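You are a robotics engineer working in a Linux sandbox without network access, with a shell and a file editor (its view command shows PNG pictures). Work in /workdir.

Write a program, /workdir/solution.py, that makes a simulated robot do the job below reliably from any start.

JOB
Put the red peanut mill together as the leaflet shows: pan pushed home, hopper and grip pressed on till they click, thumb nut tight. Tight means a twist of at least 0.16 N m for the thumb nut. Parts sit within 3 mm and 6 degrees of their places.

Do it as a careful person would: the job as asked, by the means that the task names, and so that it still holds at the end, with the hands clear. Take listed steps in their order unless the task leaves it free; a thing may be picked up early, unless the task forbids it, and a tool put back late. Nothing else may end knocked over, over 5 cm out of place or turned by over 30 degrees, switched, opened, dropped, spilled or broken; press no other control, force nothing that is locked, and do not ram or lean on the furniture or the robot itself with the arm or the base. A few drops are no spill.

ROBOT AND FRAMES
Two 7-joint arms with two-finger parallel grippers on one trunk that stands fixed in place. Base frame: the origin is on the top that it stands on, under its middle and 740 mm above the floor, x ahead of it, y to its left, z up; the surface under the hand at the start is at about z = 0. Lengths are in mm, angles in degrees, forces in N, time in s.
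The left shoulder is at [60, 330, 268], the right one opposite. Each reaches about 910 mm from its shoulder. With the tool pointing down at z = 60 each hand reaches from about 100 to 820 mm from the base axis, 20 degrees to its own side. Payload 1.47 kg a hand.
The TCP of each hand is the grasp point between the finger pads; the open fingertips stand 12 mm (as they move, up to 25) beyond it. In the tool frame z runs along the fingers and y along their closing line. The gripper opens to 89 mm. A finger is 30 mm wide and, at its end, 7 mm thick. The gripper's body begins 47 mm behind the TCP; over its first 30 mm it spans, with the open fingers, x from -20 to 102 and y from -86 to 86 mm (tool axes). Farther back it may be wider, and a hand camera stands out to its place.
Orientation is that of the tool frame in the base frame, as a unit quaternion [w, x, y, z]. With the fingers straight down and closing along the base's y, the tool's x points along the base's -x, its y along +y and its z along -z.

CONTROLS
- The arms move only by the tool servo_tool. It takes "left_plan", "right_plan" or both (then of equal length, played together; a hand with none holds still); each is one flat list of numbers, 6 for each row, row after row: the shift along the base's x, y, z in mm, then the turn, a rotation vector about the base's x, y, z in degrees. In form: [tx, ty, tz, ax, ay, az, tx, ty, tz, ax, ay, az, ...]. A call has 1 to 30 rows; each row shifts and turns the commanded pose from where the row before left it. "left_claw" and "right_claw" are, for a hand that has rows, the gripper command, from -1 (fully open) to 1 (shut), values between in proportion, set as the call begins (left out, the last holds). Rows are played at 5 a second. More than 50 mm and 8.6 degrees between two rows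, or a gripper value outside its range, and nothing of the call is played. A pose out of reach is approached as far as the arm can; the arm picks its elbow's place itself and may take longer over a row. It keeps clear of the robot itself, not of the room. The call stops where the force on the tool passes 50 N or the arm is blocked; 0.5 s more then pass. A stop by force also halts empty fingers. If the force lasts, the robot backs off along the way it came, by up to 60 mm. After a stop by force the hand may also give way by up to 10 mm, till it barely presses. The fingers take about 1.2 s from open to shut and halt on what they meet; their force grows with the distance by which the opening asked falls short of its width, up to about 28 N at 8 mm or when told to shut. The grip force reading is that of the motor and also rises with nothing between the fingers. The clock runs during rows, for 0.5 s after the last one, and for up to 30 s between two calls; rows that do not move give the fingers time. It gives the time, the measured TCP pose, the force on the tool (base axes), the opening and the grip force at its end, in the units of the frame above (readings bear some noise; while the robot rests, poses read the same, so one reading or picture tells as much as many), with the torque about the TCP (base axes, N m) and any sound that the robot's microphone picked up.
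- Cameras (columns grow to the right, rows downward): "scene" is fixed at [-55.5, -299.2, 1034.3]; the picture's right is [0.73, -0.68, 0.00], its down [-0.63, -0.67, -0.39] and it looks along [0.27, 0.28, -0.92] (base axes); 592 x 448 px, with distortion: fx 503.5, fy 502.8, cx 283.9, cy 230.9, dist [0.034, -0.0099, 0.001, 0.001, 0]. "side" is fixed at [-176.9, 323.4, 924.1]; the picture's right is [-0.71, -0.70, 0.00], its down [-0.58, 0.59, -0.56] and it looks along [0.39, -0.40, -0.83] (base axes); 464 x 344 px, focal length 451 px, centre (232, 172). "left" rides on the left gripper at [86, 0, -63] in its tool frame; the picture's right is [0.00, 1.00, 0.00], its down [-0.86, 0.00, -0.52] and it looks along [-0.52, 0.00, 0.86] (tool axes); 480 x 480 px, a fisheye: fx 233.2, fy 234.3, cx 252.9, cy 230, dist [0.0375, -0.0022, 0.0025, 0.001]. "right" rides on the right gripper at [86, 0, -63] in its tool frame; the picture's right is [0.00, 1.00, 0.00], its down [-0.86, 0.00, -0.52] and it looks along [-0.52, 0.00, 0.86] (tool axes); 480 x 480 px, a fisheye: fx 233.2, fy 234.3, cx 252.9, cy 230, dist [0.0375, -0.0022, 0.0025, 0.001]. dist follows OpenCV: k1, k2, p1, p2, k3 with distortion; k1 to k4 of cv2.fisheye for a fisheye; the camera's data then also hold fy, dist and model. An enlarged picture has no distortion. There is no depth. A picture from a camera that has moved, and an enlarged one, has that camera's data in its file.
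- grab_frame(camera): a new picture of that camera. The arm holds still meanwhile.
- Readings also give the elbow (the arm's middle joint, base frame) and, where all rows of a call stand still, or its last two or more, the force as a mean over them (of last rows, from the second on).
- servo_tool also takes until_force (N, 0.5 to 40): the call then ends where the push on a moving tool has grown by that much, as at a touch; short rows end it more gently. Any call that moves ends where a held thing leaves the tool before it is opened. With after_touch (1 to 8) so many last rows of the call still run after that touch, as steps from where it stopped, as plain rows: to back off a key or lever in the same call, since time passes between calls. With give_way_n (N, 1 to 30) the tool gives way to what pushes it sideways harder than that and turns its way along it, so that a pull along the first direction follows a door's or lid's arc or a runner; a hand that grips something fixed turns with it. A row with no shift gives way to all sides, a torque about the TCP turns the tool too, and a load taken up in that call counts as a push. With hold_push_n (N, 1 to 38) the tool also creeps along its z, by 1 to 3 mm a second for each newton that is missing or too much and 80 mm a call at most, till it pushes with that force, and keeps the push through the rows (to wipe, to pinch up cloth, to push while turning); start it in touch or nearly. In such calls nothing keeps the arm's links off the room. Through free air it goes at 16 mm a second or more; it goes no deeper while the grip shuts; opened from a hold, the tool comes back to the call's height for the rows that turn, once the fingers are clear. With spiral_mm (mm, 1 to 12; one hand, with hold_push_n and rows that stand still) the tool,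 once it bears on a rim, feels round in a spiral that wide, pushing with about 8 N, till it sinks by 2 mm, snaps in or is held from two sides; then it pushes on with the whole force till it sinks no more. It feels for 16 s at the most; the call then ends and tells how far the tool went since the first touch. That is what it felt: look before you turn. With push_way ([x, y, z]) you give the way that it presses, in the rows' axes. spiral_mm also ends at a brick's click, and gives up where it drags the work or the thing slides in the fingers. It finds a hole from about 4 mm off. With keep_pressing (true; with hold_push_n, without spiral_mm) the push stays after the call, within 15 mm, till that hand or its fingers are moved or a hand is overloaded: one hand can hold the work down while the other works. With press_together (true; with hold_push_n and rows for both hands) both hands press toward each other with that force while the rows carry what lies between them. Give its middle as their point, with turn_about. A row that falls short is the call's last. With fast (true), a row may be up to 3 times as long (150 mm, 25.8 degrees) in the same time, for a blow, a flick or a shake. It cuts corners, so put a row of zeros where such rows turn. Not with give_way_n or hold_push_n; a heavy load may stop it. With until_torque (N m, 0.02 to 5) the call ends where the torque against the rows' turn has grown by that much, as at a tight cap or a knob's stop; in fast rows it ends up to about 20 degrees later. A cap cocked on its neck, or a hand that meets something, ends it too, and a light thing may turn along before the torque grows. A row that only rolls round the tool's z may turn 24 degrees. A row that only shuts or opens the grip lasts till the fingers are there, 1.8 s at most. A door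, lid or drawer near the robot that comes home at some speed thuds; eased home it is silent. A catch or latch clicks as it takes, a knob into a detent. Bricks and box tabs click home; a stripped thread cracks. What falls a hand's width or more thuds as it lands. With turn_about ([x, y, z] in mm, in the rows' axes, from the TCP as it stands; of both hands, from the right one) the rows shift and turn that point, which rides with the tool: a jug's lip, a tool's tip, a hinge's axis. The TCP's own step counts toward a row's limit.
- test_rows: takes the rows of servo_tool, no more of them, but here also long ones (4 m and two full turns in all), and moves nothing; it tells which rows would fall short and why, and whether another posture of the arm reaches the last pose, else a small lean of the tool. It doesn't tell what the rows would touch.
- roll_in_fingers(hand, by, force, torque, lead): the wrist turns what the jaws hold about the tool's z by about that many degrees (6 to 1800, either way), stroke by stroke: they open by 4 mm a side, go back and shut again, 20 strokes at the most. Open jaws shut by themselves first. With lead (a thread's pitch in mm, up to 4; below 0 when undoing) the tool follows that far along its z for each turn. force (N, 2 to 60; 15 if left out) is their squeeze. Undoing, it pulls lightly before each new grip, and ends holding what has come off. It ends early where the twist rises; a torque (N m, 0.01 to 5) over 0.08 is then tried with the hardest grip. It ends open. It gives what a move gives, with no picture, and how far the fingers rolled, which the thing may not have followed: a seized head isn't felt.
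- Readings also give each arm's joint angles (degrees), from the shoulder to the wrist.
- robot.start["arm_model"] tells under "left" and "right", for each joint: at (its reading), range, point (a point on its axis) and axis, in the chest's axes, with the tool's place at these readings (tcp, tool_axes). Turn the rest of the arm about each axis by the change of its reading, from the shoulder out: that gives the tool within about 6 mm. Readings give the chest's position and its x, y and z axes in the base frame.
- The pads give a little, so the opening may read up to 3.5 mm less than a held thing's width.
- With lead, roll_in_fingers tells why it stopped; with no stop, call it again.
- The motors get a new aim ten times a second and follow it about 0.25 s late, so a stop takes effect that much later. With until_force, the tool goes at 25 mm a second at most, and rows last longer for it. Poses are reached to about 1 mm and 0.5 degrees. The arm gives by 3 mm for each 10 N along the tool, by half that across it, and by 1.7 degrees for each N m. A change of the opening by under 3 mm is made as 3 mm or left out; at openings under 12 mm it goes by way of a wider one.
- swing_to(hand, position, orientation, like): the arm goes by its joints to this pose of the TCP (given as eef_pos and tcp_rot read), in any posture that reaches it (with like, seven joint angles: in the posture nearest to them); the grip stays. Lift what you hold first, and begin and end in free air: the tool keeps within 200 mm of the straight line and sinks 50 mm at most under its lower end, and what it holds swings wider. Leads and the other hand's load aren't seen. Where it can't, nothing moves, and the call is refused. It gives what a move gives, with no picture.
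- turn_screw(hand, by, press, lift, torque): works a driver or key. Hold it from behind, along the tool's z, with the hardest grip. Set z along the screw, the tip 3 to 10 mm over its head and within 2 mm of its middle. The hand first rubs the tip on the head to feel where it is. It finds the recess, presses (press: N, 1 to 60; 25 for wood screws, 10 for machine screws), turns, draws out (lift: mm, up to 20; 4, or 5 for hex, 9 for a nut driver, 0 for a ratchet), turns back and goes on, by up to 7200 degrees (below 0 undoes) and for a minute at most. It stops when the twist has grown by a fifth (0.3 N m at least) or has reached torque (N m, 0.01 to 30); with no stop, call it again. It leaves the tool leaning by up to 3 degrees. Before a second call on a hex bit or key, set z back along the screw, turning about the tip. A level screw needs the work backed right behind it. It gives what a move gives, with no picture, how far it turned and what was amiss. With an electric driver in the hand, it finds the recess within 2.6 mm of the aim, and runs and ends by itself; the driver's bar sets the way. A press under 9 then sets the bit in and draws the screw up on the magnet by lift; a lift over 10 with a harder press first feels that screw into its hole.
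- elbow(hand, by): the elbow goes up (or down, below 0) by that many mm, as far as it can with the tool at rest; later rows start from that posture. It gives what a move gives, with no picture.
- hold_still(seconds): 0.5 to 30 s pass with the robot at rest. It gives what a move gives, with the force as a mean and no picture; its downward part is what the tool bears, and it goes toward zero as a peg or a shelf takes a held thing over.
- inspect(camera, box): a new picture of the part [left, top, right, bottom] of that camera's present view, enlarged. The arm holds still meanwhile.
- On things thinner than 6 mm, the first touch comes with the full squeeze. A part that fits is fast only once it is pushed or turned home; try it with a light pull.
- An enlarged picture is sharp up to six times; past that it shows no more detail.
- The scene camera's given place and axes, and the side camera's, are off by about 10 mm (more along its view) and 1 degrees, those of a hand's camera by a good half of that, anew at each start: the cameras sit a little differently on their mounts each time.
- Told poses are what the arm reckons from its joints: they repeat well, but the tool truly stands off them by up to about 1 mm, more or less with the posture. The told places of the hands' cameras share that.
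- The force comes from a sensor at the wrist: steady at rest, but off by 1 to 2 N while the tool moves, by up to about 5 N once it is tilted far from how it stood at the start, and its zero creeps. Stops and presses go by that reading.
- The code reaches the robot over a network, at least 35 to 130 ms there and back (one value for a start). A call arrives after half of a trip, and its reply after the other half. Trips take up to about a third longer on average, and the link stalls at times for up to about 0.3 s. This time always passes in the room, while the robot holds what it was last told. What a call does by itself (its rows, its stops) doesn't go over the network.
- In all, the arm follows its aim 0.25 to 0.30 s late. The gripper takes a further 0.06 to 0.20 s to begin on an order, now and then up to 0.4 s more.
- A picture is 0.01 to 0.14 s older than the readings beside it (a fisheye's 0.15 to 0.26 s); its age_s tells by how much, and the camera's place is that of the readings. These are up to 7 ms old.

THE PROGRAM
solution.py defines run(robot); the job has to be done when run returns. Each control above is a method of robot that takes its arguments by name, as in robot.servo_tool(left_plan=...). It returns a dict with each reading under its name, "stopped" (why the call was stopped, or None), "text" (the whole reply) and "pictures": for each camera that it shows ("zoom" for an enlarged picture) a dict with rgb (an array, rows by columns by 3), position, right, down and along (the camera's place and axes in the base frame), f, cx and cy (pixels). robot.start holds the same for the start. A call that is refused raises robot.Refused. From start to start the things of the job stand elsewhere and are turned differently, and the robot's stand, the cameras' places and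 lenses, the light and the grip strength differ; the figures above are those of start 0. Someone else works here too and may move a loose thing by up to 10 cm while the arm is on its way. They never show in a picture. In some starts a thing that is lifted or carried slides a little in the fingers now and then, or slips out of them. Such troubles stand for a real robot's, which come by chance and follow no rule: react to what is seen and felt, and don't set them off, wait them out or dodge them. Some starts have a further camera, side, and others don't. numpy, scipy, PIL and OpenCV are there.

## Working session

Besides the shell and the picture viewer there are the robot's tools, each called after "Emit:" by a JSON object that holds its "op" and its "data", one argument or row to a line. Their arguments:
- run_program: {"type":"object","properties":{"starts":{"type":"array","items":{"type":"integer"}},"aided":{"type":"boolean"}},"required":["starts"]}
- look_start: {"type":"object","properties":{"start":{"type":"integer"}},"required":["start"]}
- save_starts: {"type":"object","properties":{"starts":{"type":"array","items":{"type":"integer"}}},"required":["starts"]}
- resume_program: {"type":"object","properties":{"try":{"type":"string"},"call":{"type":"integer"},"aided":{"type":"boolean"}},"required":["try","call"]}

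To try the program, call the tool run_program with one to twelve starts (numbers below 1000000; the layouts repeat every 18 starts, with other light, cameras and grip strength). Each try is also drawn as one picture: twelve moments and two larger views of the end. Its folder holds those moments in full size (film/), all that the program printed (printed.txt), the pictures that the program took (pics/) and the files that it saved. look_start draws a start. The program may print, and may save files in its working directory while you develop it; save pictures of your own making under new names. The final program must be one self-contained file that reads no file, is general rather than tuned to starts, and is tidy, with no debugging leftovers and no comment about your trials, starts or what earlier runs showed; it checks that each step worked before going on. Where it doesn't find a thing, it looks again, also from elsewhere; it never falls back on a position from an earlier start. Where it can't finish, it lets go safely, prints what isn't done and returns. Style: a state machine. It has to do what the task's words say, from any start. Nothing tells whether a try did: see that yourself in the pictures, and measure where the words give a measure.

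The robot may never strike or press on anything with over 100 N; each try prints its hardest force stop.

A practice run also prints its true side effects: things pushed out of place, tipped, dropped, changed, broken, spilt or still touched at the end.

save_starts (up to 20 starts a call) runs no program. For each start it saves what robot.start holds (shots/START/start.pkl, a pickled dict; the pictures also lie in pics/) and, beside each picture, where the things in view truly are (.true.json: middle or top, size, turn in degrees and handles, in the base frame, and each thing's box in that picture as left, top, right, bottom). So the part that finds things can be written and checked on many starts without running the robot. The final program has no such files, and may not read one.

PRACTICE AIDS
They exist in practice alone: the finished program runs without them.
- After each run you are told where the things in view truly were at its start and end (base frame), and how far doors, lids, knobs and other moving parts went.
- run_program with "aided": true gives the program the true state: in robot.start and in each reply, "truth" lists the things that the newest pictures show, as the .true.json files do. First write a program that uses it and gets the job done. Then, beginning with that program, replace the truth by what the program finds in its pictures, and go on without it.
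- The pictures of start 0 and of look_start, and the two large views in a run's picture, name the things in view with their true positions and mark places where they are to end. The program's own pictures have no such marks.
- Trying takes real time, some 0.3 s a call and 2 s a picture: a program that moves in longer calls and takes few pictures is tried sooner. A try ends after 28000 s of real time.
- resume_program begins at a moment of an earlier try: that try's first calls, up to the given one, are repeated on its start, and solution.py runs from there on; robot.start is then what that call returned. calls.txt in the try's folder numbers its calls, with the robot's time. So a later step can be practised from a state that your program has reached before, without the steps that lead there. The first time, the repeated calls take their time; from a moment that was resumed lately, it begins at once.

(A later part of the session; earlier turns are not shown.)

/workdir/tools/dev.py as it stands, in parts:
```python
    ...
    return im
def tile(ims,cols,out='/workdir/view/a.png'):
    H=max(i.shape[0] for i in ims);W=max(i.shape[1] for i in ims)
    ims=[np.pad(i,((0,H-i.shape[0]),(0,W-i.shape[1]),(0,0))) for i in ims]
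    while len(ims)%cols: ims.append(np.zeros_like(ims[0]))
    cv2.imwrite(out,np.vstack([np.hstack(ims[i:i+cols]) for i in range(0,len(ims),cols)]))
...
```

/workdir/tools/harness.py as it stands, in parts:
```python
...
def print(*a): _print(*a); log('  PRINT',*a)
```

Emit:
{"op": "run_program", "data": {
  "starts": [125,127,128,129,130,132,133,134,135,137]
}}

```text
start 125: the program ran to its end; ended at 1130 s after 679 calls; force stops 0; side effects: none; picture: runs/058_start125/film.png
truly, at the start (base frame, mm): peanut mill middle [348.0, -47.0, 90.0], turned 43.0 degrees; catch pan middle [305.0, 119.0, 26.0], turned -11.0 degrees; ring burr middle [214.0, -254.0, 20.0], turned -1.0 degrees; auger middle [443.0, -234.0, 54.0], turned 13.0 degrees; hopper cover middle [333.0, 291.0, 14.0], turned 38.0 degrees; crank middle [442.0, 172.0, 21.0], turned -163.0 degrees; hopper middle [210.0, 169.0, 36.0], turned -85.0 degrees; thumb nut middle [213.0, 15.0, 16.0], turned -51.0 degrees; crank grip middle [331.0, -235.0, 22.0], turned -14.0 degrees; mill leaflet middle [618.0, -73.0, 133.0], turned -90.0 degrees; mill board middle [341.0, -31.0, 12.0], turned -87.0 degrees
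truly, at the end (base frame, mm): peanut mill middle [349.0, -47.0, 90.0], turned 43.0 degrees; catch pan middle [347.0, -45.0, 36.0], turned 43.0 degrees; ring burr middle [335.0, -32.0, 82.0], turned 43.0 degrees; auger middle [335.0, -32.0, 116.0], turned 43.0 degrees; hopper cover middle [335.0, -32.0, 140.0], turned -24.0 degrees; crank middle [361.0, -7.0, 163.0], turned 43.0 degrees; hopper middle [335.0, -32.0, 110.0], turned -117.0 degrees; thumb nut middle [335.0, -32.0, 169.0], turned 124.0 degrees; crank grip middle [390.0, 20.0, 177.0], turned -95.0 degrees; mill leaflet middle [618.0, -73.0, 133.0], turned -90.0 degrees; mill board middle [341.0, -31.0, 12.0], turned -87.0 degrees
burr, carry: the burr has left the right hand
The mill is assembled.

start 127: the program ran to its end; ended at 1191 s after 728 calls; force stops 0; side effects: none; picture: runs/058_start127/film.png
truly, at the start (base frame, mm): peanut mill middle [279.0, 64.0, 90.0], turned -94.0 degrees; catch pan middle [256.0, 202.0, 26.0], turned 51.0 degrees; ring burr middle [226.0, -110.0, 20.0], turned 179.0 degrees; auger middle [285.0, -304.0, 15.0], turned -13.0 degrees; hopper cover middle [368.0, 298.0, 17.0], turned -7.0 degrees; crank middle [452.0, -94.0, 21.0], turned -82.0 degrees; hopper middle [283.0, 349.0, 36.0], turned -138.0 degrees; thumb nut middle [464.0, 184.0, 16.0], turned 37.0 degrees; crank grip middle [437.0, -341.0, 14.0], turned 117.0 degrees; mill leaflet middle [611.0, 8.0, 133.0], turned -91.0 degrees; mill board middle [329.0, 61.0, 12.0], turned -94.0 degrees
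truly, at the end (base frame, mm): peanut mill middle [280.0, 65.0, 90.0], turned -94.0 degrees; catch pan middle [282.0, 65.0, 36.0], turned -94.0 degrees; ring burr middle [300.0, 63.0, 82.0], turned -94.0 degrees; auger middle [300.0, 63.0, 116.0], turned 177.0 degrees; hopper cover middle [300.0, 63.0, 140.0], turned -41.0 degrees; crank middle [297.0, 27.0, 163.0], turned -94.0 degrees; hopper middle [300.0, 63.0, 110.0], turned 174.0 degrees; thumb nut middle [300.0, 63.0, 169.0], turned -128.0 degrees; crank grip middle [295.0, -13.0, 177.0], turned -54.0 degrees
burr, carry: the burr has left the right hand
crank, pick: the crank isn't in the right hand
grip, pick: the grip isn't where it was
The mill is assembled.

start 128: the program ran to its end; ended at 1228 s after 796 calls; force stops 0; side effects: none; picture: runs/058_start128/film.png
truly, at the start (base frame, mm): peanut mill middle [285.0, 25.0, 90.0], turned -90.0 degrees; catch pan middle [205.0, 154.0, 26.0], turned 101.0 degrees; ring burr middle [301.0, -101.0, 20.0], turned -91.0 degrees; auger middle [392.0, -259.0, 54.0], turned 172.0 degrees; hopper cover middle [404.0, 283.0, 17.0], turned -101.0 degrees; crank middle [382.0, -208.0, 21.0], turned 0.0 degrees; hopper middle [254.0, 306.0, 36.0], turned -43.0 degrees; thumb nut middle [481.0, -86.0, 12.0], turned 55.0 degrees; crank grip middle [284.0, -336.0, 14.0], turned -63.0 degrees; mill leaflet middle [615.0, 66.0, 133.0], turned -91.0 degrees; mill board middle [335.0, 25.0, 12.0], turned -90.0 degrees
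truly, at the end (base frame, mm): peanut mill middle [285.0, 25.0, 90.0], turned -90.0 degrees; catch pan middle [288.0, 25.0, 36.0], turned -90.0 degrees; ring burr middle [306.0, 25.0, 82.0], turned -90.0 degrees; auger middle [306.0, 25.0, 116.0], turned 179.0 degrees; hopper cover middle [306.0, 25.0, 140.0], turned -161.0 degrees; crank middle [305.0, -11.0, 163.0], turned -91.0 degrees; hopper middle [305.0, 25.0, 110.0], turned -72.0 degrees; thumb nut middle [305.0, 25.0, 169.0], turned 104.0 degrees; crank grip middle [305.0, -51.0, 177.0], turned 58.0 degrees
grip, carry: the mill isn't where it was
grip, carry: the grip has left the left hand
The mill is assembled.

start 129: the program ran to its end; ended at 1081 s after 713 calls; force stops 0; side effects: none; picture: runs/058_start129/film.png
truly, at the start (base frame, mm): peanut mill middle [351.0, 74.0, 90.0], turned 78.0 degrees; catch pan middle [160.0, 228.0, 18.0], turned 65.0 degrees; ring burr middle [311.0, -279.0, 20.0], turned 62.0 degrees; auger middle [383.0, -307.0, 54.0], turned 171.0 degrees; hopper cover middle [419.0, 215.0, 17.0], turned -170.0 degrees; crank middle [437.0, -129.0, 21.0], turned 65.0 degrees; hopper middle [307.0, 254.0, 36.0], turned 0.0 degrees; thumb nut middle [384.0, 364.0, 8.0], turned -1.0 degrees; crank grip middle [122.0, -156.0, 14.0], turned -179.0 degrees; mill board middle [337.0, -3.0, 12.0], turned -90.0 degrees; mill leaflet middle [603.0, 41.0, 133.0], turned -88.0 degrees
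truly, at the end (base frame, mm): peanut mill middle [351.0, 74.0, 90.0], turned 78.0 degrees; catch pan middle [348.0, 75.0, 36.0], turned 78.0 degrees; ring burr middle [331.0, 78.0, 82.0], turned 77.0 degrees; auger middle [331.0, 79.0, 116.0], turned 169.0 degrees; hopper cover middle [331.0, 78.0, 140.0], turned 163.0 degrees; crank middle [338.0, 114.0, 163.0], turned 79.0 degrees; hopper middle [331.0, 78.0, 110.0], turned -8.0 degrees; thumb nut middle [331.0, 78.0, 169.0], turned 108.0 degrees; crank grip middle [346.0, 153.0, 177.0], turned -96.0 degrees
grip, carry: it has shifted in the fingers
The mill is assembled.

start 130: the program ran to its end; ended at 1268 s after 809 calls; force stops 0; side effects: none; picture: runs/058_start130/film.png
truly, at the start (base frame, mm): peanut mill middle [278.0, 34.0, 90.0], turned -94.0 degrees; catch pan middle [351.0, 189.0, 26.0], turned 64.0 degrees; ring burr middle [169.0, 193.0, 12.0], turned 135.0 degrees; auger middle [430.0, -213.0, 54.0], turned -13.0 degrees; hopper cover middle [385.0, 289.0, 17.0], turned -92.0 degrees; crank middle [233.0, -65.0, 21.0], turned 7.0 degrees; hopper middle [262.0, 307.0, 36.0], turned 17.0 degrees; thumb nut middle [451.0, 274.0, 16.0], turned -56.0 degrees; crank grip middle [221.0, -188.0, 22.0], turned 112.0 degrees; mill leaflet middle [605.0, -7.0, 133.0], turned -91.0 degrees; mill board middle [328.0, 31.0, 12.0], turned -94.0 degrees
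truly, at the end (base frame, mm): peanut mill middle [278.0, 34.0, 90.0], turned -94.0 degrees; catch pan middle [281.0, 33.0, 36.0], turned -94.0 degrees; ring burr middle [298.0, 33.0, 82.0], turned 86.0 degrees; auger middle [299.0, 33.0, 116.0], turned 85.0 degrees; hopper cover middle [298.0, 33.0, 140.0], turned -127.0 degrees; crank middle [296.0, -3.0, 163.0], turned -95.0 degrees; hopper middle [298.0, 33.0, 110.0], turned -18.0 degrees; thumb nut middle [298.0, 33.0, 169.0], turned 107.0 degrees; crank grip middle [293.0, -43.0, 177.0], turned 52.0 degrees
pan, carry: the pan has left the right hand
nut, pick: the nut isn't where it was
The mill is assembled.

start 132: the program ran to its end; ended at 1057 s after 695 calls; force stops 0; side effects: none; picture: runs/058_start132/film.png
truly, at the start (base frame, mm): peanut mill middle [296.0, -110.0, 90.0], turned -83.0 degrees; catch pan middle [383.0, 115.0, 26.0], turned -84.0 degrees; ring burr middle [150.0, -204.0, 16.0], turned -44.0 degrees; auger middle [436.0, -381.0, 54.0], turned -121.0 degrees; hopper cover middle [375.0, 282.0, 9.0], turned 7.0 degrees; crank middle [339.0, -268.0, 28.0], turned -56.0 degrees; hopper middle [213.0, 20.0, 36.0], turned 173.0 degrees; thumb nut middle [171.0, 102.0, 16.0], turned -33.0 degrees; crank grip middle [200.0, -308.0, 22.0], turned -113.0 degrees; mill leaflet middle [613.0, -51.0, 133.0], turned -91.0 degrees; mill board middle [311.0, -95.0, 12.0], turned -89.0 degrees
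truly, at the end (base frame, mm): peanut mill middle [297.0, -110.0, 90.0], turned -83.0 degrees; catch pan middle [299.0, -110.0, 36.0], turned -83.0 degrees; ring burr middle [317.0, -107.0, 82.0], turned -83.0 degrees; auger middle [317.0, -107.0, 116.0], turned -83.0 degrees; hopper cover middle [317.0, -107.0, 140.0], turned 13.0 degrees; crank middle [321.0, -143.0, 163.0], turned -83.0 degrees; hopper middle [316.0, -108.0, 110.0], turned 150.0 degrees; thumb nut middle [316.0, -108.0, 169.0], turned 168.0 degrees; crank grip middle [325.0, -183.0, 177.0], turned 11.0 degrees
crank, carry: it has shifted in the fingers
The mill is assembled.

start 133: the program ran to its end; ended at 1215 s after 764 calls; force stops 0; side effects: none; picture: runs/058_start133/film.png
truly, at the start (base frame, mm): peanut mill middle [272.0, -71.0, 90.0], turned -88.0 degrees; catch pan middle [144.0, 52.0, 22.0], turned -119.0 degrees; ring burr middle [187.0, -195.0, 20.0], turned -129.0 degrees; auger middle [341.0, -455.0, 46.0], turned -80.0 degrees; hopper cover middle [365.0, 67.0, 17.0], turned 42.0 degrees; crank middle [348.0, -245.0, 26.0], turned -91.0 degrees; hopper middle [345.0, 236.0, 36.0], turned -122.0 degrees; thumb nut middle [440.0, 198.0, 16.0], turned -52.0 degrees; crank grip middle [248.0, -397.0, 16.0], turned -141.0 degrees; mill leaflet middle [597.0, -2.0, 133.0], turned -89.0 degrees; mill board middle [322.0, -69.0, 12.0], turned -88.0 degrees
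truly, at the end (base frame, mm): peanut mill middle [272.0, -70.0, 90.0], turned -88.0 degrees; catch pan middle [275.0, -70.0, 36.0], turned -88.0 degrees; ring burr middle [292.0, -69.0, 82.0], turned -88.0 degrees; auger middle [293.0, -70.0, 116.0], turned 0.0 degrees; hopper cover middle [292.0, -69.0, 140.0], turned 29.0 degrees; crank middle [293.0, -106.0, 163.0], turned -90.0 degrees; hopper middle [292.0, -70.0, 110.0], turned -165.0 degrees; thumb nut middle [292.0, -70.0, 169.0], turned 142.0 degrees; crank grip middle [293.0, -146.0, 177.0], turned 136.0 degrees
pan, pick: the pan isn't where it was
grip, carry: it has shifted in the fingers
The mill is assembled.

start 134: the program ran to its end; ended at 1224 s after 776 calls; force stops 0; side effects: none; picture: runs/058_start134/film.png
truly, at the start (base frame, mm): peanut mill middle [346.0, 60.0, 90.0], turned 165.0 degrees; catch pan middle [201.0, 132.0, 25.0], turned -15.0 degrees; ring burr middle [192.0, -102.0, 18.0], turned 63.0 degrees; auger middle [447.0, -147.0, 54.0], turned 94.0 degrees; hopper cover middle [440.0, 271.0, 17.0], turned -156.0 degrees; crank middle [397.0, -83.0, 29.0], turned 165.0 degrees; hopper middle [357.0, 368.0, 36.0], turned 60.0 degrees; thumb nut middle [205.0, 353.0, 12.0], turned -101.0 degrees; crank grip middle [414.0, -228.0, 16.0], turned -143.0 degrees; mill leaflet middle [611.0, 66.0, 133.0], turned -91.0 degrees; mill board middle [347.0, 98.0, 12.0], turned -91.0 degrees
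truly, at the end (base frame, mm): peanut mill middle [346.0, 60.0, 90.0], turned 165.0 degrees; catch pan middle [345.0, 57.0, 36.0], turned 165.0 degrees; ring burr middle [341.0, 40.0, 82.0], turned 164.0 degrees; auger middle [341.0, 41.0, 116.0], turned 164.0 degrees; hopper cover middle [341.0, 40.0, 140.0], turned 159.0 degrees; crank middle [306.0, 50.0, 163.0], turned 164.0 degrees; hopper middle [341.0, 40.0, 110.0], turned 15.0 degrees; thumb nut middle [341.0, 40.0, 169.0], turned -71.0 degrees; crank grip middle [268.0, 61.0, 177.0], turned -1.0 degrees
pan, carry: the pan wasn't made out in the left hand
nut, set_down: the hand was stopped short of the spot to set it down on
The mill is assembled.

start 135: the program ran to its end; ended at 1219 s after 783 calls; force stops 0; side effects: none; picture: runs/058_start135/film.png
truly, at the start (base frame, mm): peanut mill middle [338.0, 59.0, 90.0], turned -5.0 degrees; catch pan middle [155.0, 188.0, 24.0], turned 49.0 degrees; ring burr middle [214.0, 59.0, 20.0], turned -94.0 degrees; auger middle [285.0, -336.0, 15.0], turned 171.0 degrees; hopper cover middle [402.0, 339.0, 17.0], turned -155.0 degrees; crank middle [274.0, 215.0, 21.0], turned 110.0 degrees; hopper middle [359.0, 219.0, 36.0], turned -78.0 degrees; thumb nut middle [252.0, 431.0, 8.0], turned 37.0 degrees; crank grip middle [279.0, -150.0, 22.0], turned 156.0 degrees; mill leaflet middle [600.0, 64.0, 133.0], turned -91.0 degrees; mill board middle [310.0, 48.0, 12.0], turned -94.0 degrees
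truly, at the end (base frame, mm): peanut mill middle [337.0, 59.0, 90.0], turned -5.0 degrees; catch pan middle [337.0, 62.0, 36.0], turned -5.0 degrees; ring burr middle [339.0, 79.0, 82.0], turned -5.0 degrees; auger middle [339.0, 79.0, 116.0], turned -6.0 degrees; hopper cover middle [339.0, 79.0, 140.0], turned 155.0 degrees; crank middle [375.0, 76.0, 163.0], turned -6.0 degrees; hopper middle [339.0, 79.0, 110.0], turned -84.0 degrees; thumb nut middle [339.0, 79.0, 169.0], turned -171.0 degrees; crank grip middle [415.0, 71.0, 177.0], turned -172.0 degrees
auger, pick: the auger isn't in the right hand
grip, pick: the grip isn't where it was
The mill is assembled.

start 137: the program ran to its end; ended at 1063 s after 670 calls; force stops 0; side effects: none; picture: runs/058_start137/film.png
truly, at the start (base frame, mm): peanut mill middle [233.0, -43.0, 90.0], turned 152.0 degrees; catch pan middle [392.0, 188.0, 26.0], turned 127.0 degrees; ring burr middle [257.0, -340.0, 19.0], turned -174.0 degrees; auger middle [262.0, -173.0, 54.0], turned 101.0 degrees; hopper cover middle [188.0, 240.0, 17.0], turned 0.0 degrees; crank middle [123.0, -187.0, 19.0], turned 2.0 degrees; hopper middle [283.0, 271.0, 36.0], turned -27.0 degrees; thumb nut middle [235.0, 171.0, 16.0], turned 102.0 degrees; crank grip middle [433.0, -262.0, 19.0], turned 16.0 degrees; mill leaflet middle [560.0, -25.0, 133.0], turned -90.0 degrees; mill board middle [285.0, -25.0, 12.0], turned -90.0 degrees
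truly, at the end (base frame, mm): peanut mill middle [234.0, -44.0, 90.0], turned 152.0 degrees; catch pan middle [232.0, -46.0, 36.0], turned 152.0 degrees; ring burr middle [224.0, -61.0, 82.0], turned 152.0 degrees; auger middle [224.0, -61.0, 116.0], turned 60.0 degrees; hopper cover middle [224.0, -61.0, 140.0], turned 48.0 degrees; crank middle [193.0, -43.0, 163.0], turned 150.0 degrees; hopper middle [224.0, -61.0, 110.0], turned -40.0 degrees; thumb nut middle [224.0, -61.0, 169.0], turned -119.0 degrees; crank grip middle [158.0, -23.0, 177.0], turned 34.0 degrees
The mill is assembled.
```

```bash
cd /workdir; cp solution.py final_058.py; cp -r src src_058; ls runs/058_start128; head -5 runs/058_start128/calls.txt | cut -c1-250; for d in runs/058_*; do echo "== $d: snaps $(grep -c snap $d/calls.txt) torque $(grep -c 'torque asked' $d/calls.txt) thud $(grep -c thud $d/calls.txt) leant $(grep -ci lean $d/calls.txt) left-tool $(grep -c 'left the tool' $d/calls.txt)"; done; grep -n "roll_in" runs/058_start128/calls.txt | cut -c1-300
```

```text
calls.txt
film
film.png
pics
printed.txt
solution.py
1 1.8 s swing_to
2 3.3 s swing_to
3 5.0 s swing_to
4 7.7 s swing_to
5 8.8 s hold_still
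== runs/058_start125: snaps 0 torque 0 thud 0 leant 0 left-tool 0
== runs/058_start127: snaps 0 torque 0 thud 0 leant 0 left-tool 0
== runs/058_start128: snaps 0 torque 0 thud 0 leant 0 left-tool 0
== runs/058_start129: snaps 0 torque 0 thud 0 leant 0 left-tool 0
== runs/058_start130: snaps 0 torque 0 thud 0 leant 0 left-tool 0
== runs/058_start132: snaps 0 torque 0 thud 0 leant 0 left-tool 0
== runs/058_start133: snaps 0 torque 0 thud 0 leant 0 left-tool 0
== runs/058_start134: snaps 0 torque 0 thud 0 leant 0 left-tool 0
== runs/058_start135: snaps 0 torque 0 thud 0 leant 0 left-tool 0
== runs/058_start137: snaps 0 torque 0 thud 0 leant 0 left-tool 0
601:601 872.9 s roll_in_fingers
602:602 934.7 s roll_in_fingers
603:603 979.1 s roll_in_fingers
```

```bash
cd /workdir && python3 - <<'EOF'
import cv2,glob,numpy as np
ims=[]
for d in sorted(glob.glob('runs/058_*')):
    im=cv2.imread(d+'/film.png'); h,w=im.shape[:2]
    f=sorted(glob.glob(d+'/film/*.png'))[-1]; a=cv2.imread(f); a=cv2.resize(a,(480,363))
    cv2.putText(a,d[-8:],(5,18),0,0.6,(0,255,255),2); ims.append(a)
ims+= [np.zeros_like(ims[0])]*2
cv2.imwrite('view/a.png',np.vstack([np.hstack(ims[i:i+3]) for i in range(0,12,3)]))
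EOF
```

```text
(no output)
```

View /workdir/view/a.png

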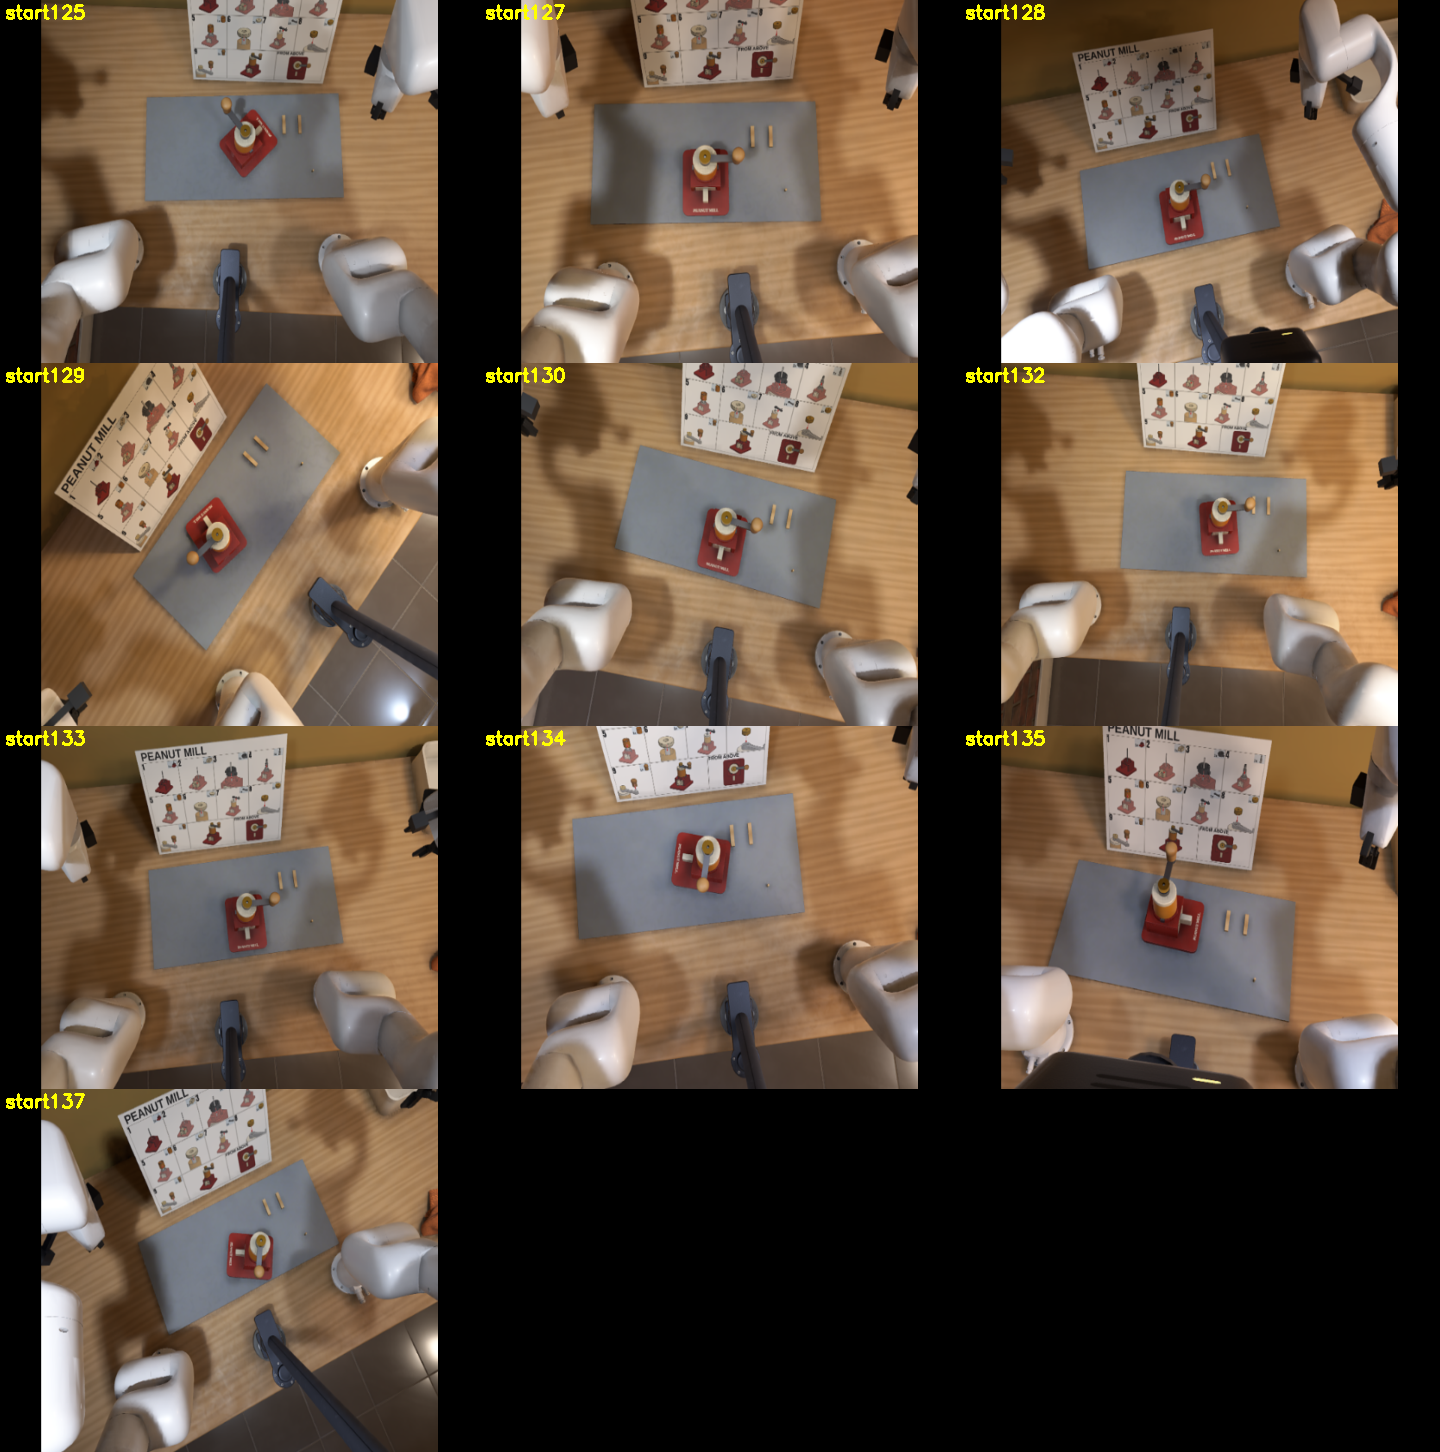

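```bash
cd /workdir && python3 - <<'EOF'
import itertools
for s,lo,hi in ((128,603,796),(134,95,200),(134,540,660)):
    L=[l.split() for l in open(f'runs/058_start{s}/calls.txt')]
    L=[l for l in L if lo<=int(l[0])<=hi]
    print(s,' '.join(f"{g[0][0]}:{k[:5]}x{len(g)}({g[0][1]})" for k,g in ((k,list(g)) for k,g in itertools.groupby(L,key=lambda l:l[3])) if k!='hold_still'))
    print()
EOF
ls runs/058_start128/pics | grep png | tail -40 | tr '\n' ' '
```

```text
128 603:roll_x1(979.1) 604:servox2(979.9) 607:inspex2(983.9) 609:servox1(987.4) 610:swingx3(989.6) 613:test_x1(993.6) 615:inspex1(994.8) 616:servox1(998.6) 618:inspex1(999.8) 619:servox4(1002.7) 623:swingx21(1011.3) 644:test_x1(1030.7) 645:swingx3(1032.4) 649:inspex2(1036.8) 651:swingx17(1038.5) 669:inspex1(1055.6) 670:swingx1(1056.9) 672:inspex1(1058.1) 673:swingx2(1064.6) 676:inspex1(1067.3) 677:swingx1(1069.8) 679:inspex1(1070.9) 680:swingx16(1079.5) 696:servox1(1096.8) 697:swingx2(1098.0) 700:inspex1(1101.2) 701:swingx1(1102.4) 703:inspex1(1103.5) 704:swingx1(1108.0) 706:inspex1(1109.2) 707:swingx1(1111.8) 709:inspex1(1113.0) 710:servox1(1118.2) 711:swingx4(1120.9) 715:test_x1(1126.7) 717:inspex1(1127.9) 718:servox1(1131.8) 720:inspex1(1132.9) 721:servox4(1135.8) 725:swingx13(1143.3) 738:test_x1(1155.5) 739:swingx3(1159.2) 743:inspex2(1164.4) 745:servox1(1166.9) 747:inspex2(1168.0) 749:servox14(1170.0) 764:inspex2(1184.2) 766:servox1(1187.3) 767:swingx4(1190.1) 771:test_x1(1195.6) 773:inspex1(1196.7) 774:servox13(1200.4) 788:inspex1(1214.2) 789:swingx1(1216.6) 791:inspex1(1217.8) 792:swingx1(1220.9) 794:inspex1(1222.1) 795:swingx2(1227.3)

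134 95:swingx1(158.3) 97:inspex1(159.5) 98:swingx1(161.2) 100:inspex1(162.5) 101:swingx1(166.4) 103:inspex1(167.6) 104:swingx1(170.0) 106:inspex1(171.2) 107:servox1(175.7) 108:swingx1(178.7) 109:test_x1(178.9) 111:inspex1(180.1) 112:servox1(183.9) 114:inspex1(185.2) 115:servox4(187.9) 119:swingx10(196.9) 129:test_x1(206.1) 130:swingx1(208.5) 132:inspex2(209.7) 134:servox1(214.2) 135:swingx8(216.0) 143:test_x1(223.6) 144:servox9(227.4) 153:swingx1(240.3) 155:inspex1(241.5) 156:swingx1(243.7) 158:inspex1(244.8) 159:swingx1(248.9) 161:inspex1(250.1) 162:swingx1(252.2) 164:inspex1(253.5) 165:swingx1(259.4) 166:test_x1(259.5) 168:inspex1(260.7) 169:servox1(264.6) 171:inspex1(265.8) 172:servox4(268.7) 176:swingx6(277.5) 182:test_x1(283.0) 183:swingx1(285.5) 185:inspex2(286.7) 187:servox2(293.9) 190:inspex2(296.7) 192:servox1(297.9) 194:inspex2(299.1) 196:servox5(300.3)

134 540:servox19(754.8) 560:inspex2(773.3) 562:swingx6(778.2) 568:test_x1(790.0) 570:inspex1(791.2) 571:servox1(795.5) 573:inspex1(796.7) 574:servox4(799.3) 578:swingx32(808.3) 610:test_x1(835.9) 611:swingx2(839.1) 614:inspex2(843.8) 616:servox3(846.4) 619:swingx3(852.8) 623:inspex1(859.4) 624:swingx1(861.4) 626:inspex1(862.8) 627:swingx1(866.9) 629:inspex1(868.1) 630:swingx1(871.2) 632:inspex1(872.4) 633:servox1(877.4) 634:swingx4(879.9) 638:test_x1(885.7) 640:inspex1(886.9) 641:servox1(890.7) 643:inspex1(892.0) 644:servox4(894.6) 648:swingx12(901.0) 660:test_x1(911.2)

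551_zoom.png 552_zoom.png 559_zoom.png 562_zoom.png 581_zoom.png 582_zoom.png 604_zoom.png 607_zoom.png 613_zoom.png 616_zoom.png 639_zoom.png 640_zoom.png 643_zoom.png 644_zoom.png 658_zoom.png 659_zoom.png 667_zoom.png 670_zoom.png 702_zoom.png 703_zoom.png 722_zoom.png 725_zoom.png 729_zoom.png 732_zoom.png 754_zoom.png 757_zoom.png 760_zoom.png 763_zoom.png 771_zoom.png 774_zoom.png 798_zoom.png 799_zoom.png 802_zoom.png 803_zoom.png 819_zoom.png 820_zoom.png 828_zoom.png 844_zoom.png 847_zoom.png 850_zoom.png 
```

```bash
cd /workdir && python3 - <<'EOF'
import glob,cv2,numpy as np,os
ims=[]
for s,want in ((128,(618,649,650,669,700,703)),(134,(114,132,133,155,158,573,614,615,623,626))):
    calls=[int(l.split()[0]) for l in open(f'runs/058_start{s}/calls.txt') if 'inspect' in l]
    pics=sorted(glob.glob(f'runs/058_start{s}/pics/*_zoom.png'),key=lambda f:int(os.path.basename(f).split('_')[0]))
    print(len(calls),len(pics))
    for c in want:
        a=cv2.resize(cv2.imread(pics[calls.index(c)]),(360,360)); cv2.putText(a,f'{s} call {c}',(5,18),0,0.6,(0,255,255),2); ims.append(a)
cv2.imwrite('view/a.png',np.vstack([np.hstack(ims[i:i+4]) for i in range(0,16,4)]))
EOF
```

```text
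128 128
124 124
```

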